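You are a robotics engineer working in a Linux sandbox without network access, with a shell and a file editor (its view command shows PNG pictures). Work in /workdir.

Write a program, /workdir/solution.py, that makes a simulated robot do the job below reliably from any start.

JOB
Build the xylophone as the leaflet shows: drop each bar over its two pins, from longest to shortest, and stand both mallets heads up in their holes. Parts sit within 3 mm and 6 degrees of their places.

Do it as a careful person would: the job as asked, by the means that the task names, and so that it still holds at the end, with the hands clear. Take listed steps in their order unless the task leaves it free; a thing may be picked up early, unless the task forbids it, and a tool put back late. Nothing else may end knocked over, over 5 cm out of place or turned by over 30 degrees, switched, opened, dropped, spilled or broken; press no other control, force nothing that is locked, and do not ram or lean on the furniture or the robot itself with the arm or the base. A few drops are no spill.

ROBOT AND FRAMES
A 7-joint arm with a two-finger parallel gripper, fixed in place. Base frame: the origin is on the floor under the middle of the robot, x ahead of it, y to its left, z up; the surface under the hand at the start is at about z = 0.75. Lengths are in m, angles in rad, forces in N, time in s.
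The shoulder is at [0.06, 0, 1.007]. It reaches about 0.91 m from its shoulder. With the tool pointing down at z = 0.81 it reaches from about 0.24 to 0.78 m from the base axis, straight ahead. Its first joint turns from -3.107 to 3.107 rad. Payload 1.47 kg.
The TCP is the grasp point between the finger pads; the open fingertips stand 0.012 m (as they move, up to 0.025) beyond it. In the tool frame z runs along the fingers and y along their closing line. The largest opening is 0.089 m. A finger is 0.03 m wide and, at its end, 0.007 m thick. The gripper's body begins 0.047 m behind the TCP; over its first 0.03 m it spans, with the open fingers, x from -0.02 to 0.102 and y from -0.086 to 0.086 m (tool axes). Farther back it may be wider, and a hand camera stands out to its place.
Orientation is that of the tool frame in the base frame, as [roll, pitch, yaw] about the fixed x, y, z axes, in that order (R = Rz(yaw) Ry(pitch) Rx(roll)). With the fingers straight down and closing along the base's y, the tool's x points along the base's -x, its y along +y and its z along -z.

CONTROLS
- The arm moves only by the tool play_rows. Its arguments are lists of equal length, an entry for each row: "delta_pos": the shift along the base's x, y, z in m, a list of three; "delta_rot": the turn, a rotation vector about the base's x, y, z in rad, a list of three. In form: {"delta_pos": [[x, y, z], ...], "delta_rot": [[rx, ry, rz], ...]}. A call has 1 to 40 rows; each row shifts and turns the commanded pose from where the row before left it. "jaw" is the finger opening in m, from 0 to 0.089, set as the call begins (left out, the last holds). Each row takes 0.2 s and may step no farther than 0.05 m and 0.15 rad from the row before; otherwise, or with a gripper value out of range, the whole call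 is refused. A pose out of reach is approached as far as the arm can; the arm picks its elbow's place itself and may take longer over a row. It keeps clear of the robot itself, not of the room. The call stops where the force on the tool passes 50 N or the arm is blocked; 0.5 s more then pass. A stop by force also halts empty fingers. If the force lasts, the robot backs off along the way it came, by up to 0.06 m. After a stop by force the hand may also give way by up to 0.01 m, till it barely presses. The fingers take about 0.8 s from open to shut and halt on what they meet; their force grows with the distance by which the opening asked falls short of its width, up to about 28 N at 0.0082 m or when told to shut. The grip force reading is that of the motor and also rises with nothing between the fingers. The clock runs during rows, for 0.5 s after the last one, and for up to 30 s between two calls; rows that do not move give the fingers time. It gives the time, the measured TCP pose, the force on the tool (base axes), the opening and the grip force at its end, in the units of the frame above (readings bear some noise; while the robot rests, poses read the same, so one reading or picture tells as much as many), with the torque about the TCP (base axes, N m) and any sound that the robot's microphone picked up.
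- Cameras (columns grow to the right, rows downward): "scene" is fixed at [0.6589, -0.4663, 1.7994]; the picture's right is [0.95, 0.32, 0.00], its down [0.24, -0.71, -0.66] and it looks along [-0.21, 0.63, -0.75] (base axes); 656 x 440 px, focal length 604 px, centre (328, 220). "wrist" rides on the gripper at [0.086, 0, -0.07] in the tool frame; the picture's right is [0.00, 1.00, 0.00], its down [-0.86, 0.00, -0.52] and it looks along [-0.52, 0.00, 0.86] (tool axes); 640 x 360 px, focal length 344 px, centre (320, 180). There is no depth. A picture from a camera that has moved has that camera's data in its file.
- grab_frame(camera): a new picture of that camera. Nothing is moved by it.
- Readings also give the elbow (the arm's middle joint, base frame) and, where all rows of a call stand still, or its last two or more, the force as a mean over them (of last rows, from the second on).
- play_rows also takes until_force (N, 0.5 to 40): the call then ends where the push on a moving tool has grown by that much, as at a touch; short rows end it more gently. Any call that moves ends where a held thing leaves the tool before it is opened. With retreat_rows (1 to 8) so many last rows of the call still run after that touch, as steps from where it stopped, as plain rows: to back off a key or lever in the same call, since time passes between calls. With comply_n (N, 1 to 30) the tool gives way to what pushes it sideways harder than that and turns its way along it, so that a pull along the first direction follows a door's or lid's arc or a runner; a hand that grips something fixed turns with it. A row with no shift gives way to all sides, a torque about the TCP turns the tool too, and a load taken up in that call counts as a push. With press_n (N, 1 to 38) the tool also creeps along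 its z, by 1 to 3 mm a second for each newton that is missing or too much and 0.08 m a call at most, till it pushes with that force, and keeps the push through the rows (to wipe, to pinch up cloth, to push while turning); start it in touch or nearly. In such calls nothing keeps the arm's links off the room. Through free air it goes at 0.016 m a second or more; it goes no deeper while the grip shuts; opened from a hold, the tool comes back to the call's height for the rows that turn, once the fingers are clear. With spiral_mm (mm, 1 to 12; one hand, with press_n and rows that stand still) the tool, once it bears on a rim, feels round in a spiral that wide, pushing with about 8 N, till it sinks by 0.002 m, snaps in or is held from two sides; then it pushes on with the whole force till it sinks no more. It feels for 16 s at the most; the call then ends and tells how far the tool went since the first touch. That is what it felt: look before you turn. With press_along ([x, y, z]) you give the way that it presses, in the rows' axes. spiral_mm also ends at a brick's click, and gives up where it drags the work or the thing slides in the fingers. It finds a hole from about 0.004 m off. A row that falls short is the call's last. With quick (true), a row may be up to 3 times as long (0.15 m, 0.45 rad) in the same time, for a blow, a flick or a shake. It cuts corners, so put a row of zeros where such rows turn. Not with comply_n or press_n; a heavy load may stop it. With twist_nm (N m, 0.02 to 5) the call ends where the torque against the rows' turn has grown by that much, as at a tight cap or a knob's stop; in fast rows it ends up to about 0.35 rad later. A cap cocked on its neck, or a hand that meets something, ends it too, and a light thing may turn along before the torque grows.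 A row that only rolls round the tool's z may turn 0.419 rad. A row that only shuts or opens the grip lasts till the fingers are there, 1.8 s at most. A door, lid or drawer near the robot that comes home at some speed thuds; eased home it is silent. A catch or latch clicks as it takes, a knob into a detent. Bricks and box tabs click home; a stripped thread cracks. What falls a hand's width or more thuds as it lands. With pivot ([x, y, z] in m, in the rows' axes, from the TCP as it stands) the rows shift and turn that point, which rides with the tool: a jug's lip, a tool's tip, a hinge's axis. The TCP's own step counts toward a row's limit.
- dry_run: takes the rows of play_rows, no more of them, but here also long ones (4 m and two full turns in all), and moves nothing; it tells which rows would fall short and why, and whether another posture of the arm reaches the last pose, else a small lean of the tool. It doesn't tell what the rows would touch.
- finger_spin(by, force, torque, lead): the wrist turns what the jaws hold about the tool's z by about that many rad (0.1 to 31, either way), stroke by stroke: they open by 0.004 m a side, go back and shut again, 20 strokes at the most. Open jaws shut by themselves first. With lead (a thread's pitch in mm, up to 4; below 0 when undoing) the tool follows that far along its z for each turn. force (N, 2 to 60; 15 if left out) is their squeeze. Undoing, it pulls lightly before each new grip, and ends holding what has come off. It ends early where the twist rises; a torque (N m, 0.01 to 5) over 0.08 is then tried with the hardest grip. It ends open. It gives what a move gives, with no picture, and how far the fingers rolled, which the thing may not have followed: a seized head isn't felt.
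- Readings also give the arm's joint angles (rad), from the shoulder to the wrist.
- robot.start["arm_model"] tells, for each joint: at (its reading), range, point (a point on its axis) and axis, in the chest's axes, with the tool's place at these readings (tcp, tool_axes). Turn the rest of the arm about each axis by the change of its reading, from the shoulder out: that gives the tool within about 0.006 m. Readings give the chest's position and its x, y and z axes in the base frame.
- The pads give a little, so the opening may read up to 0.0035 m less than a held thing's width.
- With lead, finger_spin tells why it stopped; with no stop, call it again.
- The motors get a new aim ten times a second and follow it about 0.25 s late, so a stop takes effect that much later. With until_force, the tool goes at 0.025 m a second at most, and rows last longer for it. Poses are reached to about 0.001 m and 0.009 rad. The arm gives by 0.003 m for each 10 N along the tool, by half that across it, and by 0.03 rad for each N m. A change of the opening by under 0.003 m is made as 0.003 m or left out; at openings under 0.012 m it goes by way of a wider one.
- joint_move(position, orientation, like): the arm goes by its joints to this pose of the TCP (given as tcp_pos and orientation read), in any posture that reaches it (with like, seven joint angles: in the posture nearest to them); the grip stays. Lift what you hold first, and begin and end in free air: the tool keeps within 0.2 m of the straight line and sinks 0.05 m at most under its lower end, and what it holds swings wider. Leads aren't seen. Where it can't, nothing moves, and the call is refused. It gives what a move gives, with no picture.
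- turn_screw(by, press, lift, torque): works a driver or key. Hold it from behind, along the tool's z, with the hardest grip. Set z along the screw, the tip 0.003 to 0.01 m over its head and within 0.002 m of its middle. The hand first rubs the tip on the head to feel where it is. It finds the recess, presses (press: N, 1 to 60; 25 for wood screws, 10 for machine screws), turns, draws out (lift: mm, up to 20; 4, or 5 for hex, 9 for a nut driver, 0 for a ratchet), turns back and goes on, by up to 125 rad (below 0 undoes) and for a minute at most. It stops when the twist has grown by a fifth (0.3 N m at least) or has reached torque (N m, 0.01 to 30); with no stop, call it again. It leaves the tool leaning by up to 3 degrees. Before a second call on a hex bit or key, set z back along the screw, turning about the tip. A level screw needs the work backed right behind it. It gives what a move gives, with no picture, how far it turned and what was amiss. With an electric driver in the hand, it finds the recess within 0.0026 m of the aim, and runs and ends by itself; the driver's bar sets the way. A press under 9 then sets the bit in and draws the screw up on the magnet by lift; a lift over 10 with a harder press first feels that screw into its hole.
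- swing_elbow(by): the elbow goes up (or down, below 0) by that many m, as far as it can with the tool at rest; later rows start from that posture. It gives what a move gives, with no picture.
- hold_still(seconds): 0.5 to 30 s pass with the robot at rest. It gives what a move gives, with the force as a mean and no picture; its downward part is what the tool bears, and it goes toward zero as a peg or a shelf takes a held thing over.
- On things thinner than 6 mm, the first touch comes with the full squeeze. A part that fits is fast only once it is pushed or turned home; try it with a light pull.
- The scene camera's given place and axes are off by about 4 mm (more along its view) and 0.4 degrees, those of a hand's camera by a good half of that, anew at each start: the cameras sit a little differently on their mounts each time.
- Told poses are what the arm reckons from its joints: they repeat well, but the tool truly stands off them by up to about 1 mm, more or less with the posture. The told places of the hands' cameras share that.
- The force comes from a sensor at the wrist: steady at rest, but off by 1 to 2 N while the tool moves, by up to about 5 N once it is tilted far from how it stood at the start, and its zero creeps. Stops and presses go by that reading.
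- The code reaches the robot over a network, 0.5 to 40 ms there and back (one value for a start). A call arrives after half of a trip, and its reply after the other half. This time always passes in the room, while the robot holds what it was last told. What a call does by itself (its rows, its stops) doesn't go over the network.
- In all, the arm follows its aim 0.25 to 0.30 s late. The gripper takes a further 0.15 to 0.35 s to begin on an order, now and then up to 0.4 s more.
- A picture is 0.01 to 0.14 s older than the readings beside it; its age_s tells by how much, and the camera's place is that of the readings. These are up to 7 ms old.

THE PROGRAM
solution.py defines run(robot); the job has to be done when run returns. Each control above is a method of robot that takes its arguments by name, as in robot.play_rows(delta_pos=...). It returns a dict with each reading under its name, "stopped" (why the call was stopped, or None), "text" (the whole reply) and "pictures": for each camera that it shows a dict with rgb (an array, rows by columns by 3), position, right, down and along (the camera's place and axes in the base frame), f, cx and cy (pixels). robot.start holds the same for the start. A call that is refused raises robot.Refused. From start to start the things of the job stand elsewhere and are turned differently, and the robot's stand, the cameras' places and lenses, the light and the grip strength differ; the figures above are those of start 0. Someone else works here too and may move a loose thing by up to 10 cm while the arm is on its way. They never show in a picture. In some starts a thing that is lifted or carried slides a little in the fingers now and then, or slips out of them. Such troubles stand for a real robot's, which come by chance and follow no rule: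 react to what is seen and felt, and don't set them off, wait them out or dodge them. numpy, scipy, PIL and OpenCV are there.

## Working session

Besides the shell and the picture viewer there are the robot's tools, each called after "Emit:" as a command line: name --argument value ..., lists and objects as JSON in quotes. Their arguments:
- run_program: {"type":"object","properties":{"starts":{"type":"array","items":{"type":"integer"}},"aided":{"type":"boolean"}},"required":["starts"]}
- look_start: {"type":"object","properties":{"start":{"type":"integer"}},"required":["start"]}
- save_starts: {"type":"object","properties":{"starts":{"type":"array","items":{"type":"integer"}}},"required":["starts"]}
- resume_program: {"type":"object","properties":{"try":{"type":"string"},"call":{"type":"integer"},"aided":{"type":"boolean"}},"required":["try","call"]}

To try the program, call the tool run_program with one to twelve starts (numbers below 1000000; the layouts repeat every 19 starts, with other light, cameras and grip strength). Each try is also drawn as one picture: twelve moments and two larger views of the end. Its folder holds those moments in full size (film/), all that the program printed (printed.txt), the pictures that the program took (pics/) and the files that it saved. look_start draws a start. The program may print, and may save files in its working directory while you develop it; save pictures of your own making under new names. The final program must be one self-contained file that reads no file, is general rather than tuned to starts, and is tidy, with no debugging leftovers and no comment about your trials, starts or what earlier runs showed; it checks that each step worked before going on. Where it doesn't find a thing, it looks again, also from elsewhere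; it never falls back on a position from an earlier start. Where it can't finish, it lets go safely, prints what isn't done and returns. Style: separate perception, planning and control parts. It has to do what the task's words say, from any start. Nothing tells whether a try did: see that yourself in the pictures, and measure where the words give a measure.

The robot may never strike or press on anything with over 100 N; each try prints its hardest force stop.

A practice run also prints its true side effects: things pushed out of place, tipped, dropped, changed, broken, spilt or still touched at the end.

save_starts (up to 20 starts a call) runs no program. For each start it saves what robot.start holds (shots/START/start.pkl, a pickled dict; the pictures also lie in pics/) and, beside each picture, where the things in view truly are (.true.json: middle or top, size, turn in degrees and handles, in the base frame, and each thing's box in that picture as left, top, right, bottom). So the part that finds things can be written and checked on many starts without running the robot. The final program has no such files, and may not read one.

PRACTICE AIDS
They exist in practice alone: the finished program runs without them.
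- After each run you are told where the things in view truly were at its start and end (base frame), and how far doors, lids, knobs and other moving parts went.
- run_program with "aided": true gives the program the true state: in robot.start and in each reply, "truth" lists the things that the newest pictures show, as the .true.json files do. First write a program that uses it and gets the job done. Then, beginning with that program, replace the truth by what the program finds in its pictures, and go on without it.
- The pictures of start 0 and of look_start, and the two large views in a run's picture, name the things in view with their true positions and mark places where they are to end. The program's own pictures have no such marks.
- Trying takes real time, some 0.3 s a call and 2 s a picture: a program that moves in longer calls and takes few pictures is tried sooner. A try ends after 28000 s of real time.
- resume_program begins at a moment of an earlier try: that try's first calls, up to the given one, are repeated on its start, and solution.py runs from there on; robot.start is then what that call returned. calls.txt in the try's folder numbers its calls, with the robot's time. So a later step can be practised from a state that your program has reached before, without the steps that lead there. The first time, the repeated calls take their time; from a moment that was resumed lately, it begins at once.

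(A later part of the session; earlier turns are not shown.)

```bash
        fingers, body = (grasp.tool.place(part) for part in points[grasp.jaw])
        room = clearance(fingers, near(obstacles, grasp.tool.t, 0.07))
        body_room = min(clearance(body, obstacles), body[:, 2].min() - LYING_Z - 0.012)
        if room > -0.001 and body_room > 0.002:
            again = sum(np.linalg.norm(grasp.tool.t - old.t) < 0.009 for old in tried)
            yield (cost + 4 * ramp(room, 0.003, -0.001) + 2 * ramp(body_room, 0.015, 0.002) + 2 * again,
                   (grasp.tool, backed_off(grasp.tool)), grasp)


def sunk(axes, point, floor, jaw, depth, normal):
    """The tool over a point, its fingertips `depth` past it but above the floor; and the depth left."""
    tips = np.array([(x, y, Hand.tip(jaw)) for x in (-0.015, 0.015)
                     for y in (-jaw / 2 - Hand.FINGER_THICKNESS, jaw / 2 + Hand.FINGER_THICKNESS)]) @ axes.T
    corners = np.array([(x, 0, Hand.tip(0.0)) for x in (-0.015, 0.015)]) @ axes.T
    way, slope = axes[:, 2], -axes[:, 2] @ normal
    full = (depth + (corners @ normal).min()) / slope
    allowed = min(full, (floor - point[2] - tips[:, 2].min()) / way[2])
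    return Pose(axes, point + allowed * way), depth - (full - allowed) * slope


def plan_bar_grasp(reach, bar, pose, obstacles, tried):
    """Across the bar near its middle, square to it unless reach or room forbid that."""
    floor = solids_at(bar, pose)[0].points(1.0)[:, 2].min() + 0.0008
    candidates = []
    for lying in (pose, pose.nudged(np.r_[0, 0, 0, 0, 0, np.pi])):
        roll = np.arcsin(lying.R[2, 1])
        skews = [0.0] + ([-roll * share for share in (0.35, 0.7, 1.0)] if abs(roll) > 0.15 else [-0.15, 0.15])
        for skew, pitch, along, jaw in itertools.product(
                skews, (0, 0.15, 0.3, 0.42, 0.54, 0.66, -0.2), (-0.008, -0.019, -0.03, 0.005, 0.018), (0.040, 0.033)):
            axes = lying.R @ turn(skew * X) @ tool_axes(0, pitch)
            width = bar.WIDTH * np.cos(skew) + bar.THICKNESS * abs(np.sin(skew))
            jaw += width - bar.WIDTH
            centre = lying.place((along, -bar.THICKNESS / 2 * np.tan(skew), 0))
            tool, depth = sunk(axes, centre, floor, jaw, 0.011, lying.R @ turn(skew * X)[:, 2])
            if depth > 0.004:
                candidates.append((2 * abs(pitch) + 40 * abs(along + 0.008) + 3 * (skew != 0) + 4 * abs(skew)
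                                   + 300 * (0.011 - depth) + 0.3 * (jaw < 0.039), Grasp(tool, round(jaw, 4))))
    return reach.best(grasp_options(candidates, near(obstacles, pose.t, 0.25), tried))


def plan_mallet_grasp(reach, pose, obstacles, tried):
    """Mid-shaft with the hand leaning over the head, so that it leans as far the other way at the socket."""
    floor = max(pose.place(MALLET.HEAD)[2] - MALLET.HEAD_RADIUS - 0.003, TABLE_Z + 0.0005)
    lying = Pose(axes_along(pose.R[:, 0]), pose.t)
    candidates = []
    for spin, pitch, from_tip, jaw in itertools.product(
            (0, -0.2, 0.2, -0.4, 0.4), (0.8, 0.7, 0.6, 0.9), (0.1, 0.09, 0.11, 0.08), (0.026, 0.018)):
        spun = lying.nudged(np.r_[0, 0, 0, spin, 0, 0])
        tool, depth = sunk(spun.R @ tool_axes(0, pitch), lying.place(-(from_tip - 0.015) * X), floor, jaw, 0.015, spun.R[:, 2])
        if depth > 0.004:
            candidates.append((3 * abs(spin) + 4 * abs(pitch - 0.8) + 40 * abs(from_tip - 0.1)
                               + 200 * (0.015 - depth) + 0.3 * (jaw < 0.02), Grasp(tool, jaw)))
    return reach.best(grasp_options(candidates, near(obstacles, pose.t, 0.35), tried))


def plan_bar_place(reach, seat, in_hand, obstacles):
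    """Which way round the bar goes down: the seat's pose for it."""
    fingers, body = hand_points(Bar.WIDTH + 0.005)
    options = []
    for goal in (seat, seat.nudged(np.r_[0, 0, 0, 0, 0, np.pi])):
        tool = goal @ in_hand.inverse()
        room = min(clearance(tool.place(fingers), obstacles), clearance(tool.place(body), obstacles) - 0.003)
        options.append((4 * ramp(room, 0.001, -0.003), (tool, tool.shifted(0.06 * Z)), goal))
    return reach.best(options)


def plan_mallet_place(reach, stand, in_hand, obstacles):
    """From which side the hand stands the mallet up: the stand's pose for it.

    The hand stays on the robot's side of the socket, where the room is known to be free.
    """
    points = np.vstack(hand_points(0.03))
    outward = unit((stand.t - reach.shoulder) * (1, 1, 0))
    options = []
    for spin in np.radians(np.arange(0, 360, 10)):
        goal = stand.nudged(np.r_[0, 0, 0, spin, 0, 0])
        tool = goal @ in_hand.inverse()
        away = backed_off(tool, 0.07)
        sweep = [pose.shifted(up * Z) for pose in (tool, away) for up in (0, 0.04, 0.08, 0.12)]
        room = min(clearance(pose.place(points), obstacles) for pose in sweep)
        leaning_out = -unit(tool.R[:, 2] * (1, 1, 0)) @ outward
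        if room > 0.003:
            options.append((3 * ramp(room, 0.02, 0.003) + 5 * ramp(leaning_out, -0.4, 0.6),
                            (tool, away, tool.shifted(0.1 * Z)), goal))
    return reach.best(options)


E
cat > src/d_ctl.py <<'E'
# =============================================================================
# Control
# =============================================================================

class Setback(Exception):
    """A step didn't work out; it may be tried again."""


class Arm:
    """Moves the tool and takes pictures; keeps track of the commanded pose and of the load."""

    def __init__(self, robot):
        self.robot, self.reading = robot, robot.start
        self.reach = Reach(robot.start)
        self.aim = self.pose
        self.mount_error = Pose()
        self.load_width = None

    @property
    def pose(self):
        return tool_pose(self.reading)

    @property
    def jaw(self):
        return self.reading["grip_width"]

    def holds(self):
        return self.load_width is not None and self.jaw > 0.5 * self.load_width

    def picture(self, camera="wrist"):
        picture = self.robot.grab_frame(camera=camera)["pictures"][camera]
        if camera != "wrist":
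            return View(picture)
        fingers = [box.grown(0.002).at(self.pose) for box in Hand.fingers(self.jaw)]
        return View(picture, fingers, self.mount_error)

    def play(self, poses, step=0.045, **options):
        """Goes through the poses in straight lines; tells whether it got to the last one."""
        rows, before = [], self.aim
        for pose in poses:
            shift, rotation = pose.t - before.t, turn_vector(pose.R @ before.R.T)
            count = int(np.ceil(max(np.linalg.norm(shift) / step, np.linalg.norm(rotation) / 0.14) - 0.01))
            if count:
                rows += [(shift / count, rotation / count)] * count
                before = pose
        for first in range(0, len(rows), 40):
            shifts, rotations = (np.array(column) for column in zip(*rows[first:first + 40]))
            self.reading = self.robot.play_rows(delta_pos=shifts.tolist(), delta_rot=rotations.tolist(), **options)
            for shift, rotation in zip(shifts, rotations):
                self.aim = Pose(turn(rotation) @ self.aim.R, self.aim.t + shift)
            lag = self.aim.offset(self.pose)
            arrived = not self.reading["stopped"] and np.linalg.norm(lag[:3]) < 0.003 and np.linalg.norm(lag[3:]) < 0.03
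            # Each move lands a little off its aim, so the readings only slowly correct the book-keeping.
            self.aim = self.aim.nudged(0.15 * lag) if arrived else self.pose
            if self.load_width is not None and not self.holds():
                self.load_width = None
                raise Setback("it slipped out of the fingers")
            if not arrived:
                return False
        return True

    def move(self, *poses, **options):
        if not self.play(poses, **options):
            raise Setback(f"the arm fell short ({self.reading['stopped'] or 'out of reach'})")

    def travel(self, goal, z, **options):
        """To the goal by way of height z."""
        self.move(*self.reach.route(self.aim, self.reading["joint angles"], goal, z), **options)
        self.right_elbow()

    def right_elbow(self):
        """Brings back an elbow that has swung far out to the side."""
        joints = self.reach.joints(self.aim)
        if (joints is None or abs(joints[6]) > 2.7 or self.aim.t[2] < SAFE_Z
                or abs(self.reading["joint angles"][2]) < 0.9):
            return
        try:
            self.reading = self.robot.joint_move(position=list(self.reading["tcp_pos"]),
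                                                 orientation=list(self.reading["orientation"]), like=joints.tolist())
            self.aim = self.pose
        except self.robot.Refused:
            pass

    def feel(self, *poses, force=3.0, step=0.0015):
        """Goes slowly through the poses; tells whether a touch stopped it."""
        return not self.play(poses, step, until_force=force)

    def rise(self, z):
        self.play([self.reach.raised(self.aim, z)])

    def set_jaw(self, jaw):
        self.reading = self.robot.play_rows(delta_pos=[[0, 0, 0]], delta_rot=[[0, 0, 0]], jaw=jaw)

    def grip(self, width):
        """Shuts the fingers on a thing of about this width."""
        self.set_jaw(0.0)
        if not 0.6 * width < self.jaw < width + 0.006:
            raise Setback(f"the fingers shut at {self.jaw:.3f} m")
        self.load_width = width

    def release(self, gap):
        self.load_width = None
        self.set_jaw(min(Hand.OPEN, self.jaw + gap))


E
cat > src/e_job.py <<'E'
# =============================================================================
# The job
# =============================================================================

SAFE_Z = 1.05           # the hand passes over everything on the table
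CARRY_Z = 0.875         # a bar in the hand passes over the pins
ATTEMPTS = 6


class Workshop:
    """Finds the frame and the loose parts, and remembers where they were last seen."""

    def __init__(self, arm):
        self.arm, self.reach = arm, arm.reach
        self.frame = None
        self.bars = {}
        self.mallets = []
        self.seated = []
        self.standing = []

    @property
    def travel_z(self):
        return SAFE_Z if self.standing else CARRY_Z + 0.01

    def built(self):
        """The solids of the bars and mallets that are in their places."""
        return ([box for bar in self.seated for box in solids_at(bar, self.frame @ FRAME.seat(bar))]
                + [box for k in self.standing for box in solids_at(MALLET, self.frame @ FRAME.stand(k))])

    def obstacles(self, but=None):
        """The solids of all that is known, except the loose part that lies at the pose `but`."""
        loose = list(self.bars.items()) + [(MALLET, pose) for pose in self.mallets]
        return (solids_at(FRAME, self.frame) + self.built()
                + [box for model, pose in loose if pose is not but for box in solids_at(model, pose)])

    def look_at(self, target, distance, aside=0.0, lowest=0.0):
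        tool = look_pose(self.reach, target, distance, aside, max(lowest, CARRY_Z))
        if tool is None:
            return None
        self.arm.travel(tool, max(lowest, self.travel_z), **self.open_hand())
        return self.arm.picture()

    def open_hand(self):
        return {} if self.arm.holds() else {"jaw": Hand.OPEN}

    def survey(self, targets):
        """Looks at each target from a safe height; yields the target and the view."""
        seen = []
        for target in targets:
            target = np.r_[target[:2], LYING_Z]
            if all(np.linalg.norm(target - other) > 0.08 for other in seen):
                seen.append(target)
                view = self.look_at(target, 0.3, lowest=SAFE_Z)
                if view is not None:
                    yield target, view

    def all_around(self, middle):
        """Targets that cover what the arm can reach, from a bearing outward."""
        for swing in (0, 0.45, -0.45, 0.9, -0.9, 1.35, -1.35):
            for radius in (0.42, 0.68):
                if abs(middle + swing) < 2.6:
                    yield self.reach.shoulder + radius * turn((middle + swing) * Z)[:, 0]

    # ---- the frame ----

    def frame_in(self, view, centre, radius, least):
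        fits = [fit_frame(guess, [view]) for guess in frame_guesses(view, centre, radius, self.seated)]
        shares = [self.frame_support(pose, view) for pose in fits]
        return fits[int(np.argmax(shares))] if max(shares, default=0) > least else None

    def frame_support(self, pose, view):
        known = view.screens
        view.screens = known + [box.grown(0.002) for bar in self.seated
                                for box in solids_at(bar, pose @ FRAME.seat(bar))]
        share = support(FRAME, pose, [view])["all"]
        view.screens = known
        return share

    def frame_hints(self):
        if self.frame is not None:
            yield self.frame.t
        for _ in range(2):
            pose = self.frame_in(self.arm.picture("scene"), self.reach.shoulder, 0.9, 0.4)
            if pose is not None:
                yield pose.t
            yield from itertools.islice(self.all_around(self.reach.bearing(self.arm.pose.t)), 2, 3)
        yield from self.all_around(0.6)

    def find_frame(self):
        for target, view in self.survey(self.frame_hints()):
            pose = self.frame_in(view, target, 0.4, 0.62)
            if pose is not None:
                self.frame = pose
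                return
        raise Setback("the frame isn't to be seen")

    def calibrate(self):
        """Learns how the wrist camera sits, from the frame seen with the hand turned three ways."""
        target, views = self.frame.place(0.045 * Z), []
        for swing, pitch, distance in ((0, 0.5, 0.26), (1.5, 0, 0.26), (1.5, 0, 0.17), (-1.5, 0, 0.26)):
            tool = looking_at(target, self.reach.bearing(target) + swing, pitch, distance)
            self.arm.travel(self.reach.raised(tool, CARRY_Z), self.travel_z)
            views.append(self.arm.picture())
        frame, mount_error = calibrate_mount(self.frame, views)
        if min(self.frame_support(frame, view) for view in views) < 0.5:
            raise Setback("the views of the frame don't agree")
        self.frame, self.arm.mount_error = frame, mount_error

    def track_frame(self, view, load=()):
        """Refines the frame's pose from a near view; tells whether it still stands there."""
        known = view.screens
        view.screens = known + [box.grown(0.002) for box in self.built() + list(load)]
        pose = fit_pose(FRAME, self.frame, [view], (0.0015, 0.0015, 0.0006, 0.002, 0.002, 0.006),
                        (6, 4, 3, 2, 2), anchor=level(self.frame))
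        there = support(FRAME, pose, [view])["all"] > 0.45
        note("track", self.frame.offset(pose), support(FRAME, pose, [view]))
        view.screens = known
        if there:
            self.frame = pose
        return there

    # ---- loose parts ----

    def note_parts(self, view, target):
        """Remembers the loose parts that a view from high up shows."""
        holes = find_holes(view, target, 0.3)
        for bar in BARS:
            for pair in hole_pairs(view, holes, bar) if bar not in self.seated else []:
                pose, share = fit_bar(bar, pose_from_holes(pair), [view])
                if share > 0.6:
                    self.bars[bar] = pose
                    break
        for pose in mallets_in(view, target, 0.3):
            self.note_mallet(pose)

    def note_mallet(self, pose):
        middle = -MALLET.LENGTH / 2 * X
        self.mallets = [pose] + [other for other in self.mallets
                                 if np.linalg.norm(other.place(middle) - pose.place(middle)) > 0.03]

    def part_hints(self, model, last_seen):
        """Where to look for a part: where it was, where the scene camera shows its like, all around."""
        yield from last_seen
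        for _ in range(2):
            scene = self.arm.picture("scene")
            if model is MALLET:
                yield from (pose.place(-MALLET.LENGTH / 2 * X) for pose in mallet_guesses(scene, self.frame.t, 0.65, 0.003)[:3])
            else:
                yield from (pose.t for pose in bar_guesses(scene, model, self.frame.t, 0.65)[:2])
            yield self.frame.t
        yield from (pose.t for pose in list(self.bars.values()) + self.mallets)
        yield from self.all_around(self.reach.bearing(self.frame.t))

    def locate(self, model, last_seen):
        """The exact pose of a loose part; what is near it is noted too."""
        pose = self.measure(model)
        surveys = self.survey(self.part_hints(model, last_seen))
        while pose is None:
            target, view = next(surveys, (None, None))
            if view is None:
                raise Setback("it isn't to be seen")
            self.note_parts(view, target)
            pose = self.measure(model)
        return pose

    def measure(self, model):
        """Looks from two sides at where the part was last seen, and forgets it if it has gone."""
        if model is MALLET:
            if not self.mallets:
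                return None
            self.mallets.sort(key=lambda pose: np.linalg.norm(pose.t - self.arm.pose.t))
            target = self.mallets.pop(0).place(-MALLET.LENGTH / 2 * X)
        elif model in self.bars:
            target = self.bars.pop(model).t
        else:
            return None
        views, sightings = [], []
        for aside in (0.05, -0.05, 0.05, -0.05):
            view = self.look_at(target, 0.24, aside)
            if view is None:
                return None
            sighting = mallets_in(view, target, 0.22) if model is MALLET else find_holes(view, target, 0.22)
            places = ([pose.place(-MALLET.LENGTH / 2 * X) for pose in sighting] if model is MALLET
                      else [pair.mean(0) for pair in hole_pairs(view, sighting, model)])
            note("measure", model.name, places)
            if not places:
                return None
            target = places[0]
            views, sightings = views[-1:] + [view], sightings[-1:] + [sighting]
            pose = self.pair_up(model, views, sightings) if len(views) == 2 else None
            if pose is not None:
                return pose
        return None

    def pair_up(self, model, views, sightings):
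        if model is MALLET:
            pose = mallet_from_two_views(views, sightings)
            if pose is not None:
                self.note_mallet(pose)
            return pose
        found = {bar: bar_from_two_views(bar, views, sightings) for bar in BARS if bar not in self.seated}
        self.bars.update({bar: pose for bar, pose in found.items() if pose is not None})
        return found[model]


class Builder:
    """Takes the parts one by one to their places and checks each."""

    def __init__(self, robot):
        self.arm = Arm(robot)
        self.reach = self.arm.reach
        self.shop = Workshop(self.arm)
        self.in_hand = None
        self.last_seen = []
        self.tried = []

    def build(self):
        """Does the steps in their order; gives the names of those that aren't done."""
        steps = ([("finding the frame", self.get_ready, None)]
                 + [(bar.name, self.lay_bar, bar) for bar in BARS]
                 + [(f"mallet {socket + 1}", self.stand_mallet, socket) for socket in (0, 1)])
        for done, (name, step, part) in enumerate(steps):
            if not self.persist(name, step, part):
                return [name for name, _, _ in steps[done:]]
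        return []

    def persist(self, name, step, part):
        self.last_seen, self.tried = [], []
        for _ in range(ATTEMPTS):
            try:
                step(part)
                print(f"{name}: done")
                return True
            except (Setback, self.arm.robot.Refused) as setback:
                print(f"{name}: {setback}")
                self.last_seen.insert(0, self.arm.pose.t)
                self.free_hand()
        return False

    def get_ready(self, _):
        self.shop.find_frame()
        self.shop.calibrate()

    # ---- taking and putting down ----

    def take(self, model, pose, grasp, width):
        """Grips a loose part and lifts it."""
        arm = self.arm
        self.last_seen = [pose.t]
        if grasp is None:
            raise Setback("there is no way to grip it")
        note("grasp", model.name, pose, np.degrees(tool_angles(grasp.tool.R)), grasp.jaw, grasp.tool.t)
        arm.travel(backed_off(grasp.tool), self.shop.travel_z, jaw=grasp.jaw)
        view = arm.picture()
        now = fit_pose(model, pose, [view], (0.002, 0.002, 0.0005, 0.01, 0.01, 0.02), (5, 4, 3, 2))
        note("pre", pose.offset(now), support(model, now, [view]))
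        if support(model, now, [view])["all"] < 0.5:
            raise Setback("it has been moved")
        tool = now @ pose.inverse() @ grasp.tool
        self.tried.append(tool)
        touched = arm.feel(backed_off(tool, 0.02), step=0.005) or arm.feel(tool, step=0.002)
        if touched:
            note("touched", arm.pose.local(tool.t))
            if arm.pose.local(tool.t)[2] > 0.0045:
                arm.play([backed_off(arm.aim, 0.02)])
                raise Setback("a finger met something")
            arm.move(arm.aim.shifted(0.0006 * Z))
        arm.grip(width)
        in_hand = arm.pose.inverse() @ now
        centre = np.mean([box.pose.t for box in model.solids[:1]], axis=0)
        square = Pose(axes_along(in_hand.R[:, 0] * (1, 0, 1), -Z), (0, 0, 0))
        self.in_hand = square.shifted(in_hand.place(centre) * (1, 0, 1) - square.place(centre))
        note("gripped", arm.jaw, in_hand.offset(self.in_hand))
        self.shop.bars.pop(model, None)
        self.shop.mallets = [other for other in self.shop.mallets if other is not pose]
        arm.move(arm.aim.shifted(0.02 * Z), step=0.01)

    def free_hand(self):
        """Lays what the hand holds on a bare spot, and takes the hand up."""
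        arm = self.arm
        for _ in range(3):
            try:
                if arm.holds():
                    self.lay_down()
                elif arm.pose.t[2] < CARRY_Z:
                    arm.release(0.005)
                arm.rise(self.shop.travel_z)
                return
            except (Setback, arm.robot.Refused) as setback:
                print(f"putting down: {setback}")

    def lay_down(self):
        arm, shop = self.arm, self.shop
        is_bar = arm.load_width == Bar.WIDTH
        middle = self.in_hand.nudged(np.r_[0 if is_bar else -MALLET.LENGTH / 2, 0, 0, 0, 0, 0])
        arm.rise(shop.travel_z if is_bar else SAFE_Z)
        places = clear_places(arm.picture("scene"), shop.frame, self.last_seen[-1])
        options = [(rank, [place.nudged(np.r_[0, 0, Bar.THICKNESS, 0, 0, flip]) @ middle.inverse()])
                   for rank, place in enumerate(places) for flip in (0, np.pi)]
        tool = self.reach.best((rank, tools, tools[0]) for rank, tools in options)
        if tool is None:
            raise Setback("there is no bare spot")
        arm.travel(tool.shifted(0.06 * Z), shop.travel_z if is_bar else SAFE_Z)
        arm.feel(tool.shifted(-0.006 * Z), force=2.5, step=0.002)
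        arm.release(0.015)
        self.last_seen = [tool.t]

    # ---- bars ----

    def lay_bar(self, bar):
        arm, shop = self.arm, self.shop
        pose = shop.locate(bar, self.last_seen)
        self.take(bar, pose, plan_bar_grasp(self.reach, bar, pose, shop.obstacles(but=pose), self.tried), bar.WIDTH)
        if abs(arm.jaw - bar.WIDTH) > 0.0012:
            raise Setback("it sits askew in the fingers")
        self.lower_bar(bar)
        arm.release(0.005)
        arm.move(arm.aim.shifted(0.02 * Z), step=0.01)
        arm.rise(arm.aim.t[2] + 0.07)
        view = arm.picture()
        shop.track_frame(view, solids_at(bar, shop.frame @ FRAME.seat(bar)))
        if not bar_is_seated(bar, shop.frame, view):
            raise Setback("it doesn't lie on its seat")
        shop.seated.append(bar)

    def lower_bar(self, bar):
        """Lines the holes up over the pins and lowers the bar till it rests on the felt."""
        arm, shop = self.arm, self.shop
        pin_height = FRAME.PIN_TOP - FRAME.FELT_TOP
        for attempt in range(ATTEMPTS):
            goal = plan_bar_place(self.reach, shop.frame @ FRAME.seat(bar), self.in_hand, shop.obstacles())
            if goal is None:
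                raise Setback("its pins are out of reach")
            seat = shop.frame.inverse() @ goal
            hover = (goal @ self.in_hand.inverse()).shifted((pin_height + 0.012) * Z)
            arm.travel(hover, CARRY_Z if np.linalg.norm(hover.t - arm.aim.t) > 0.03 else 0)
            view = arm.picture()
            held = held_bar(bar, arm.pose @ self.in_hand, view, arm.pose)
            if held is None:
                raise Setback("it has shifted too far in the fingers")
            note("held", (arm.pose @ self.in_hand).offset(held), support(bar, held, [view]))
            self.in_hand = arm.pose.inverse() @ held
            if not shop.track_frame(view, solids_at(bar, held)):
                shop.find_frame()
                continue
            tool = shop.frame @ seat @ self.in_hand.inverse()
            arm.feel(tool.shifted((pin_height + 0.005) * Z), tool.shifted(-0.003 * Z), force=4 + 2 * attempt)
            short = arm.pose.t[2] - tool.t[2]
            note("lowered", short, arm.pose.t - tool.t, arm.reading["contact_force"])
            if short < 0.004:
                return
            arm.move(arm.aim.shifted((pin_height + 0.012 - short) * Z), step=0.01)
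        raise Setback("it doesn't go over its pins")

    # ---- mallets ----

    def stand_mallet(self, socket):
        arm, shop = self.arm, self.shop
        pose = shop.locate(MALLET, self.last_seen)
        grasp = plan_mallet_grasp(self.reach, pose, shop.obstacles(but=pose), self.tried)
        self.take(MALLET, pose, grasp, 2 * MALLET.SHAFT_RADIUS)
        self.lower_mallet(socket)
        arm.release(0.02)
        arm.move(backed_off(arm.aim, 0.07), step=0.015)
        view = arm.picture()
        shop.track_frame(view, solids_at(MALLET, shop.frame @ FRAME.stand(socket)))
        view.screens += solids_at(FRAME, shop.frame)[:1]
        stands = mallet_stands(socket, shop.frame, view)
        arm.rise(SAFE_Z)
        if not stands:
            raise Setback("it doesn't stand in its hole")
        shop.standing.append(socket)

    def lower_mallet(self, socket):
        """Stands the mallet upright over the socket and lowers it to the bottom."""
        arm, shop = self.arm, self.shop
        depth, stand = FRAME.SOCKET_DEPTH, None
        for attempt in range(ATTEMPTS):
            if stand is None:
                goal = plan_mallet_place(self.reach, shop.frame @ FRAME.stand(socket), self.in_hand, shop.obstacles())
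                if goal is None:
                    raise Setback("its hole is out of reach")
                stand = shop.frame.inverse() @ goal
                note("stand", np.degrees(tool_angles((goal @ self.in_hand.inverse()).R)))
                arm.travel((goal @ self.in_hand.inverse()).shifted((depth + 0.04) * Z),
                           SAFE_Z if shop.standing else 0.97)
                self.see_mallet(arm.picture())
            arm.move((shop.frame @ stand @ self.in_hand.inverse()).shifted((depth + 0.012) * Z), step=0.015)
            view = arm.picture()
            held = self.see_mallet(view)
            if not shop.track_frame(view, solids_at(MALLET, held)):
                shop.find_frame()
                stand = None
                continue
            tool = shop.frame @ stand @ self.in_hand.inverse()
            arm.feel(tool.shifted((depth + 0.005) * Z), tool.shifted(-0.004 * Z), force=3 + attempt)
            short = arm.pose.t[2] - tool.t[2]
            note("lowered", short, arm.pose.t - tool.t, arm.reading["contact_force"])
            if short < 0.006:
                return
            if short > depth - 0.006:
                view = arm.picture()
                tip_z = shop.frame.place(FRAME.sockets[socket])[2]
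                self.in_hand = arm.pose.inverse() @ with_tip_at_height(self.see_mallet(view), view, tip_z)
            arm.move(arm.aim.shifted((depth + 0.01 - short) * Z), step=0.01)
        raise Setback("it doesn't go into its hole")

    def see_mallet(self, view):
        held = held_mallet(self.arm.pose @ self.in_hand, view, self.arm.pose)
        if held is None:
            raise Setback("it has shifted too far in the fingers")
        note("held", (self.arm.pose @ self.in_hand).offset(held), support(MALLET, held, [view]))
        self.in_hand = self.arm.pose.inverse() @ held
        return held


def run(robot):
    builder = Builder(robot)
    undone = builder.build()
    print("Not done: " + ", ".join(undone) if undone else "The xylophone is built.")
E
cat > dev/devtail.py <<'E'


# ---- development only ----
import pickle as _pickle
_LOG = []
def _fmt(a):
    if isinstance(a, Pose):
        return f"[{a.t[0]:.4f} {a.t[1]:.4f} {a.t[2]:.4f} yaw {np.degrees(heading(a.R[:,0])):.1f} pitch {np.degrees(np.arcsin(a.R[2,0])):.1f} roll {np.degrees(np.arcsin(a.R[2,1])):.1f}]"
    if isinstance(a, dict):
        return " ".join(f"{k}={v:.2f}" for k, v in sorted(a.items()))
    if isinstance(a, (float, np.floating)):
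        return f"{a:.4f}"
    if isinstance(a, np.ndarray) and a.shape == (6,):
        return "mm" + str(np.round(a[:3] * 1000, 1).tolist()) + " deg" + str(np.round(np.degrees(a[3:]), 1).tolist())
    if isinstance(a, (np.ndarray, list, tuple)):
        return str(np.round(np.array(a, float), 4).tolist())
    return str(a)
def note(*a):
    print(f"   #{len(_LOG)}/p{sum(e[0]=='grab_frame' for e in _LOG)}", *[_fmt(x) for x in a])
class _Rec:
    def __init__(s, robot):
        s._r = robot; s.start = robot.start; s.Refused = robot.Refused
    def __getattr__(s, name):
        def call(**kw):
            try:
                r = getattr(s._r, name)(**kw)
            except s._r.Refused as e:
                _LOG.append((name, kw, str(e))); raise
            _LOG.append((name, kw, {k: ({c: {a: b for a, b in p.items() if a != "rgb"} for c, p in v.items()} if k == "pictures" else v) for k, v in r.items()}))
            odd = [l for l in r["text"].split("\n") if not l.startswith(("time_s", "tcp_pos", "orient", "contact_f", "torque", "grip_w", "grasp_f", "joint ang", "elbow", "joints allow", "chest", "mean force", "taken")) and "changed by as much" not in l]
            if odd: note("ROBOT", " | ".join(odd)[:260], r.get("joint angles"))
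            return r
        return call
_run = run
def run(robot):
    try:
        _run(_Rec(robot))
    finally:
        _pickle.dump((robot.start, _LOG), open("log.pkl", "wb"))
E
cat > dev/build.py <<'E'
import glob,sys,re
src=''.join(open(f).read() for f in sorted(glob.glob('/workdir/src/[a-e]_*.py')))
if '--log' in sys.argv: src+=open('/workdir/dev/devtail.py').read()
else: src=re.sub(r'^ *note\(.*\n','',src,flags=re.M)
open('/workdir/solution.py','w').write(src); compile(src,'s','exec'); print(len(src.split('\n')),'lines')
E
python3 dev/build.py --log
cat > dev/t5.py <<'E'
exec(open('dev/lib.py').read())
d=start(0); R=Reach(d)
for tag,r,st in pickle.load(open('runs/005_start0/log.pkl','rb'))[3:12:4]:
    p=R.forward(np.array(st['joint angles']))[0]; print(p.offset(toolpose(st)),st['joint angles'],R.joints(toolpose(st)))
for s in (0,2,4,8,13,15,17):
    for t in truth(s):
        if t['name'] in('yellow bar','green bar'):
            b=[b for b in BARS if b.name==t['name']][0]; roll=np.radians(t['tilt'] if t['tilt']>10 else 0)
            p=Pose(turn(np.radians(t['yaw']+90)*Z)@turn(roll*X),t['centre']).nudged(np.r_[0,0,.006,0,0,0])
            t0=time.time(); g=plan_bar_grasp(R,b,p,[],[])
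            print(s,t['name'],t['tilt'],round(R.radius(p.t),3),g and (np.degrees(tool_angles(p.R.T@g.tool.R)).round(),p.local(g.tool.t),g.jaw,R.joints(g.tool).round(2)),round(time.time()-t0,1))
p=Pose(turn(np.radians(135)*Z),(0.4384,0.163,0.774)); g=plan_mallet_grasp(R,p,[],[]); print(g.tool.t,p.local(g.tool.t),tool_angles(g.tool.R))
E
python3 dev/t5.py
```

```text
1582 lines
[-0.0005 -0.0002 -0.001  -0.0013 -0.0009  0.0004] [0.215, 0.527, -0.309, 1.714, 0.611, 1.613, -2.66] [-0.0413  0.5044  0.      1.7255  0.4984  1.5494 -2.5766]
[-0.0001 -0.0001 -0.0005 -0.0019 -0.0005  0.0011] [0.216, 0.674, -0.295, 1.737, 0.658, 1.475, -2.751] [-0.0296  0.6465  0.      1.7546  0.5129  1.3928 -2.6518]
[ 0.      0.0001 -0.0003  0.0006  0.0024 -0.0003] [0.316, 0.133, -0.133, 2.196, 0.7, 1.346, 0.7] [0.1876 0.1296 0.     2.1988 0.6858 1.334  0.7112]
0 yellow bar 0 0.726 (array([-0.,  9., -0.]), array([-0.0104,  0.    ,  0.016 ]), 0.04, array([ 1.58,  1.03,  0.  ,  1.  , -0.14,  1.02,  0.93])) 0.1
0 green bar 0 0.598 (array([-0.,  0., -0.]), array([-0.008, -0.   ,  0.014]), 0.04, array([ 0.21,  0.62,  0.  ,  1.7 , -0.  ,  0.82, -0.57])) 0.1
2 yellow bar 0 0.609 (array([-0.,  0., -0.]), array([-0.008,  0.   ,  0.014]), 0.04, array([ 1.52,  0.65,  0.  ,  1.65, -0.  ,  0.84,  0.74])) 0.1
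2 green bar 29 0.673 (array([ -0.,   0., -20.]), array([-0.008 ,  0.0071,  0.0131]), 0.0424, array([ 0.02,  1.06,  0.  ,  0.91,  0.07,  1.3 , -1.12])) 0.6
4 yellow bar 0 0.566 (array([-0.,  0., -0.]), array([-0.008,  0.   ,  0.014]), 0.04, array([ 0.82,  0.53,  0.  ,  1.86, -0.  ,  0.76,  0.87])) 0.1
4 green bar 27 0.64 (array([ 0., 17., -0.]), array([-0.0257, -0.    ,  0.0217]), 0.033, array([-0.99,  1.07,  0.  ,  0.95,  0.46,  1.46, -1.24])) 0.3
8 yellow bar 0 0.747 (array([ 0.,  9., -0.]), array([-0.0104,  0.    ,  0.016 ]), 0.04, array([ 1.38,  1.12,  0.  ,  0.85, -0.1 ,  1.05,  0.64])) 0.1
8 green bar 14 0.789 (array([180.,  17.,   0.]), array([ 0.014 , -0.    ,  0.0194]), 0.04, array([ 0.18,  1.06,  0.  ,  1.07, -0.1 ,  0.63, -0.47])) 0.2
13 yellow bar 0 0.763 (array([ 0., 17., -0.]), array([-0.0134, -0.    ,  0.0173]), 0.04, array([ 1.67,  1.16,  0.  ,  0.8 , -0.29,  1.03,  1.08])) 0.1
13 green bar 0 0.621 (array([-0.,  0., -0.]), array([-0.008, -0.   ,  0.014]), 0.04, array([ 0.26,  0.71,  0.  ,  1.59, -0.  ,  0.84, -0.53])) 0.1
15 yellow bar 0 0.617 (array([-0.,  0., -0.]), array([-0.008,  0.   ,  0.014]), 0.04, array([ 1.4 ,  0.68,  0.  ,  1.6 , -0.  ,  0.86,  0.62])) 0.1
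15 green bar 25 0.739 (array([ 0., 17., -0.]), array([-0.0146,  0.    ,  0.0212]), 0.033, array([-0.1 ,  1.14,  0.  ,  0.85,  0.58,  1.15, -0.69])) 0.2
17 yellow bar 0 0.729 (array([ 0.,  9., -0.]), array([-0.0104,  0.    ,  0.016 ]), 0.04, array([ 1.41,  1.  ,  0.  ,  1.06, -0.11,  0.96,  0.68])) 0.1
17 green bar 5 0.785 (array([180.,  17.,   0.]), array([ 0.0134, -0.    ,  0.0173]), 0.04, array([ 0.18,  1.11,  0.  ,  0.93,  0.03,  0.81, -0.1 ])) 0.1
[0.5081 0.0933 0.7872] [-0.0986 -0.      0.0132] [ 2.3562  0.8    -0.    ]
```

```bash
cd /workdir; ls; wc -l src/*.py dev/devtail.py dev/build.py; cat dev/build.py dev/devtail.py; cat src/a_geo.py
```

```text
dev
pics
runs
shots
solution.py
src
start0
  295 src/a_geo.py
  483 src/b_see.py
  239 src/c_plan.py
  105 src/d_ctl.py
  420 src/e_job.py
   39 dev/devtail.py
    5 dev/build.py
 1586 total
import glob,sys,re
src=''.join(open(f).read() for f in sorted(glob.glob('/workdir/src/[a-e]_*.py')))
if '--log' in sys.argv: src+=open('/workdir/dev/devtail.py').read()
else: src=re.sub(r'^ *note\(.*\n','',src,flags=re.M)
open('/workdir/solution.py','w').write(src); compile(src,'s','exec'); print(len(src.split('\n')),'lines')


# ---- development only ----
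import pickle as _pickle
_LOG = []
def _fmt(a):
    if isinstance(a, Pose):
        return f"[{a.t[0]:.4f} {a.t[1]:.4f} {a.t[2]:.4f} yaw {np.degrees(heading(a.R[:,0])):.1f} pitch {np.degrees(np.arcsin(a.R[2,0])):.1f} roll {np.degrees(np.arcsin(a.R[2,1])):.1f}]"
    if isinstance(a, dict):
        return " ".join(f"{k}={v:.2f}" for k, v in sorted(a.items()))
    if isinstance(a, (float, np.floating)):
        return f"{a:.4f}"
    if isinstance(a, np.ndarray) and a.shape == (6,):
        return "mm" + str(np.round(a[:3] * 1000, 1).tolist()) + " deg" + str(np.round(np.degrees(a[3:]), 1).tolist())
    if isinstance(a, (np.ndarray, list, tuple)):
        return str(np.round(np.array(a, float), 4).tolist())
    return str(a)
def note(*a):
    print(f"   #{len(_LOG)}/p{sum(e[0]=='grab_frame' for e in _LOG)}", *[_fmt(x) for x in a])
class _Rec:
    def __init__(s, robot):
        s._r = robot; s.start = robot.start; s.Refused = robot.Refused
    def __getattr__(s, name):
        def call(**kw):
            try:
                r = getattr(s._r, name)(**kw)
            except s._r.Refused as e:
                _LOG.append((name, kw, str(e))); raise
            _LOG.append((name, kw, {k: ({c: {a: b for a, b in p.items() if a != "rgb"} for c, p in v.items()} if k == "pictures" else v) for k, v in r.items()}))
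            odd = [l for l in r["text"].split("\n") if not l.startswith(("time_s", "tcp_pos", "orient", "contact_f", "torque", "grip_w", "grasp_f", "joint ang", "elbow", "joints allow", "chest", "mean force", "taken")) and "changed by as much" not in l]
            if odd: note("ROBOT", " | ".join(odd)[:260], r.get("joint angles"))
            return r
        return call
_run = run
def run(robot):
    try:
        _run(_Rec(robot))
    finally:
        _pickle.dump((robot.start, _LOG), open("log.pkl", "wb"))
"""Builds the xylophone: eight bars over their pins, longest first, then both mallets.

The parts of this file: geometry, models of the things, perception, planning,
control and the job itself. Lengths are in m, angles in rad, forces in N.
"""
import itertools
from collections import namedtuple

import cv2
import numpy as np
from scipy.spatial.transform import Rotation

# =============================================================================
# Geometry
# =============================================================================

X, Y, Z = np.eye(3)


def unit(v):
    return v / (np.linalg.norm(v, axis=-1, keepdims=True) + 1e-12)


def turn(vector):
    """The matrix of a rotation vector."""
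    return Rotation.from_rotvec(vector).as_matrix()


def turn_vector(matrix):
    return Rotation.from_matrix(matrix).as_rotvec()


def wrap(angle):
    return (angle + np.pi) % (2 * np.pi) - np.pi


def heading(v):
    return np.arctan2(v[1], v[0])


def axes_along(x, up=Z):
    """Axes whose x is the given direction and whose z is as near to `up` as can be."""
    x = unit(x)
    y = unit(np.cross(up, x))
    return np.column_stack([x, y, np.cross(x, y)])


def tool_axes(yaw, pitch=0.0, roll=0.0):
    """Fingers down, camera toward `yaw`; a positive pitch swings the fingers that way."""
    return turn(yaw * Z) @ turn(np.pi * X) @ turn(pitch * Y) @ turn(roll * X)


def tool_angles(axes):
    """The yaw, pitch and roll that tool_axes takes."""
    yaw, pitch, roll = Rotation.from_matrix(turn(np.pi * X) @ axes).as_euler("ZYX")
    return np.array([-yaw, pitch, roll])


class Pose:
    """Axes R and origin t of one frame in another."""

    def __init__(self, R=np.eye(3), t=(0.0, 0.0, 0.0)):
        self.R, self.t = np.asarray(R, float), np.asarray(t, float)

    def __matmul__(self, other):
        return Pose(self.R @ other.R, self.place(other.t))

    def inverse(self):
        return Pose(self.R.T, -self.t @ self.R)

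    def place(self, points):
        return np.asarray(points) @ self.R.T + self.t

    def local(self, points):
        return (np.asarray(points) - self.t) @ self.R

    def shifted(self, shift):
        return Pose(self.R, self.t + shift)

    def nudged(self, step):
        """Shifted by step[:3] and turned by step[3:], both in its own axes."""
        return self @ Pose(turn(step[3:]), step[:3])

    def offset(self, other):
        """The step that nudges this pose onto the other."""
        return np.r_[self.local(other.t), turn_vector(self.R.T @ other.R)]

    @property
    def tilt(self):
        return np.arccos(min(1.0, abs(self.R[2, 2])))


class Box:
    """A solid between two corners that are given in the axes of a pose."""

    def __init__(self, low, high, pose=Pose()):
        self.pose = pose @ Pose(t=np.add(low, high) / 2)
        self.half = np.abs(np.subtract(high, low)) / 2

    def at(self, pose):
        return Box(-self.half, self.half, pose @ self.pose)

    def grown(self, margin):
        return Box(-self.half - margin, self.half + margin, self.pose)

    def distance(self, points):
        """How far the points lie outside; below zero inside."""
        beyond = np.abs(self.pose.local(points)) - self.half
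        return np.linalg.norm(np.maximum(beyond, 0), axis=-1) + np.minimum(beyond.max(-1), 0)

    def hides(self, eye, points):
        start = self.pose.local(eye)
        way = self.pose.local(points) - start + 1e-12
        first, second = (-self.half - start) / way, (self.half - start) / way
        enter, leave = np.minimum(first, second).max(-1), np.maximum(first, second).min(-1)
        return (enter < leave) & (enter < 0.99) & (leave > 0)

    def points(self, spacing):
        """A grid of points over its faces."""
        grid = itertools.product(*(np.linspace(-1, 1, 2 + int(2 * h / spacing)) for h in self.half))
        return self.pose.place([self.half * p for p in grid if np.abs(p).max() == 1])


# =============================================================================
# Models of the things
# =============================================================================

TABLE_Z = 0.75

# Outline samples: where they lie, which way the edge runs, the way from the darker to the
# brighter side (zero where that is open), and the part of the thing that they belong to.
Edges = namedtuple("Edges", "point along brighter part")


def line_edges(part, start, end, brighter=(0, 0, 0), spacing=0.005):
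    start, end = np.asarray(start, float), np.asarray(end, float)
    count = max(2, int(np.linalg.norm(end - start) / spacing))
    share = (np.arange(count)[:, None] + 0.5) / count
    return Edges(start + share * (end - start), np.tile(unit(end - start), (count, 1)),
                 np.tile(brighter, (count, 1)), np.full(count, part))


def ring_edges(part, centre, radius, dark_inside=False, axes=np.eye(3), span=np.pi, count=20):
    angle = (np.arange(count)[:, None] + 0.5) / count * 2 * span - span
    out = np.cos(angle) * axes[:, 0] + np.sin(angle) * axes[:, 1]
    return Edges(centre + radius * out, np.cross(axes[:, 2], out), out * dark_inside,
                 np.full(count, part))


def join(pieces):
    return Edges(*(np.concatenate(column) for column in zip(*pieces)))


class Bar:
    """Origin in the middle of the top face, x along the bar, z up."""

    WIDTH, THICKNESS, HOLE_RADIUS = 0.028, 0.012, 0.0031

    def __init__(self, colour, hue, length):
        self.name, self.hue, self.length = colour + " bar", hue, length
        self.node = 0.276 * length
        self.holes = np.array([-self.node * X, self.node * X])
        self.solids = [Box((-length / 2, -self.WIDTH / 2, -self.THICKNESS),
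                           (length / 2, self.WIDTH / 2, 0))]
        self.screens = []

    def edges(self, eye):
        pieces = [ring_edges("hole", hole, self.HOLE_RADIUS) for hole in self.holes]
        half = np.array([self.length, self.WIDTH, 0]) / 2
        for part, out, along in (("side", Y, X), ("side", -Y, X), ("end", X, Y), ("end", -X, Y)):
            middle, run = half * out, (half - 0.002) * along
            slant = unit(eye - middle) @ out
            depths = [0.0] if slant < 0 else [1.0] if slant < 0.2 else [0.0, 1.0]
            for depth in depths:
                edge = middle - depth * self.THICKNESS * Z
                pieces.append(line_edges(part, edge - run, edge + run, spacing=0.004))
        return join(pieces)


class Mallet:
    """Origin at the tip of the shaft, x from the head to the tip."""

    name = "mallet"
    LENGTH, SHAFT_RADIUS, HEAD_RADIUS, TIP_RADIUS = 0.170, 0.005, 0.012, 0.003
    SHAFT = LENGTH - 2 * HEAD_RADIUS
    HEAD = -(LENGTH - HEAD_RADIUS) * X
    solids = [Box((-SHAFT, -SHAFT_RADIUS, -SHAFT_RADIUS), (0, SHAFT_RADIUS, SHAFT_RADIUS)),
              Box(HEAD - HEAD_RADIUS, HEAD + HEAD_RADIUS)]
    screens = []

    def edges(self, eye):
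        across = unit(np.cross(X, eye))
        pieces = [line_edges("shaft", side - 0.005 * X, side - (self.SHAFT - 0.004) * X, spacing=0.003)
                  for side in (self.SHAFT_RADIUS * across, -self.SHAFT_RADIUS * across)]
        rim = np.cross(across, X) * np.sign(-eye[0])
        pieces.append(ring_edges("tip", 0 * X, self.TIP_RADIUS, span=0.8, count=8,
                                 axes=np.column_stack([rim, np.cross(X, rim), X])))
        sight = unit(eye - self.HEAD)
        pieces.append(ring_edges("head", self.HEAD, self.HEAD_RADIUS, span=2.4, count=24,
                                 axes=axes_along(np.cross(sight, np.cross(sight, X)), sight)))
        return join(pieces)


BARS = [Bar(colour, hue, 0.170 - 0.007 * k) for k, (colour, hue) in enumerate(
    [("red", 3), ("orange", 24), ("yellow", 46), ("green", 109),
     ("teal", 175), ("blue", 224), ("purple", 279), ("pink", 338)])]
MALLET = Mallet()


class Frame:
    """Origin on the table under its middle, x toward the mallets' block, z up."""

    name = "frame"
    FIRST_PIN, PIN_PITCH, PIN_RADIUS, PIN_TOP = -0.1595, 0.040, 0.0019, 0.065
    FELT_BOTTOM, FELT_TOP, FELT_HALF_WIDTH = 0.0424, 0.045, 0.0048
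    BLOCK = (0.1455, 0.1975, 0.052, 0.048)       # from x, to x, half width, top
    PLATE = (-0.1955, -0.1855, 0.0673, 0.0545)
    SOCKET_X, SOCKET_Y, SOCKET_RADIUS, SOCKET_DEPTH = 0.1745, 0.026, 0.00565, 0.036

    def __init__(self):
        self.sockets = [np.array([self.SOCKET_X, y, self.BLOCK[3]])
                        for y in (-self.SOCKET_Y, self.SOCKET_Y)]
        self.pins = [self.seat(bar).place(hole) * (1, 1, 0) for bar in BARS for hole in bar.holes]
        self.screens = [Box((x0, -half, 0), (x1, half, top)) for x0, x1, half, top in (self.BLOCK, self.PLATE)]
        self.solids = self.screens + [Box(pin - self.PIN_RADIUS, pin + self.PIN_RADIUS + 0.063 * Z)
                                      for pin in self.pins]
        for side in (-1, 1):
            start, end = self.rail(side, self.PLATE[1]), self.rail(side, self.BLOCK[0])
            self.solids.append(Box((0, -0.0065, 0), (np.linalg.norm(end - start), 0.0065, self.FELT_TOP),
                                   Pose(axes_along(end - start), start)))

    def seat(self, bar):
        """The pose of a bar that lies over its pins."""
        x = self.FIRST_PIN + self.PIN_PITCH * BARS.index(bar)
        return Pose(turn(np.pi / 2 * Z), (x, 0, self.FELT_TOP + bar.THICKNESS))

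    def stand(self, socket):
        """The pose of a mallet that stands in a socket."""
        return Pose(turn(np.pi / 2 * Y), self.sockets[socket] - self.SOCKET_DEPTH * Z)

    def rail(self, side, x):
        """The point on the table under the middle line of a rail."""
        narrowing = (BARS[1].node - BARS[0].node) / self.PIN_PITCH
        return np.array([x, side * (BARS[0].node + narrowing * (x - self.FIRST_PIN)), 0])

    def edges(self, eye):
        pieces = [ring_edges("socket", socket, self.SOCKET_RADIUS, True) for socket in self.sockets]
        for part, (x0, x1, half, top) in (("block", self.BLOCK), ("plate", self.PLATE)):
            corners = np.array([(x0, -half, top), (x1, -half, top), (x1, half, top), (x0, half, top)])
            for start, end in zip(corners, np.roll(corners, 1, axis=0)):
                trim = 0.003 * unit(end - start)
                pieces.append(line_edges(part, start + trim, end - trim, spacing=0.004))
        for side, out in itertools.product((-1, 1), repeat=2):
            start, end = (self.rail(side, x) + out * self.FELT_HALF_WIDTH * Y for x in (-0.178, 0.138))
            faces_eye = np.cross(end - start, eye - start)[2] * out > 0
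            height = (self.FELT_BOTTOM if faces_eye else self.FELT_TOP) * Z
            pieces.append(line_edges("felt", start + height, end + height, out * Y, spacing=0.006))
        for pin in self.pins:
            across = self.PIN_RADIUS * unit(np.cross(Z, eye - pin))
            pieces += [line_edges("pin", foot + 0.047 * Z, foot + 0.061 * Z, spacing=0.0034)
                       for foot in (pin - across, pin + across)]
        return join(pieces)


FRAME = Frame()


class Hand:
    """The gripper's shape in the tool frame."""

    OPEN, FINGER_THICKNESS = 0.089, 0.007
    CAMERA = Pose(np.column_stack([Y, unit(np.array([-0.86, 0, -0.52])), unit(np.array([-0.52, 0, 0.86]))]),
                  (0.086, 0, -0.07))
    BODY = [Box((-0.02, -0.06, -0.08), (0.03, 0.06, -0.047)),
            Box((-0.06, -0.06, -0.26), (0.05, 0.06, -0.09)),
            Box((0.06, -0.02, -0.11), (0.102, 0.02, -0.055))]

    @staticmethod
    def tip(jaw):
        """How far the fingertips stand beyond the TCP."""
        return np.interp(jaw, (0.028, 0.04, 0.06, 0.089), (0.025, 0.024, 0.021, 0.012))

    @classmethod
    def fingers(cls, jaw):
        tip = cls.tip(jaw)
        steps = ((cls.FINGER_THICKNESS, tip, tip - 0.018), (0.012, tip - 0.018, tip - 0.038),
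                 (0.026, tip - 0.038, -0.047))
        return [Box((-0.015, side * jaw / 2, z0), (0.015, side * (jaw / 2 + thickness), z1))
                for side in (-1, 1) for thickness, z0, z1 in steps]


def solids_at(model, pose):
    return [box.at(pose) for box in model.solids]
```

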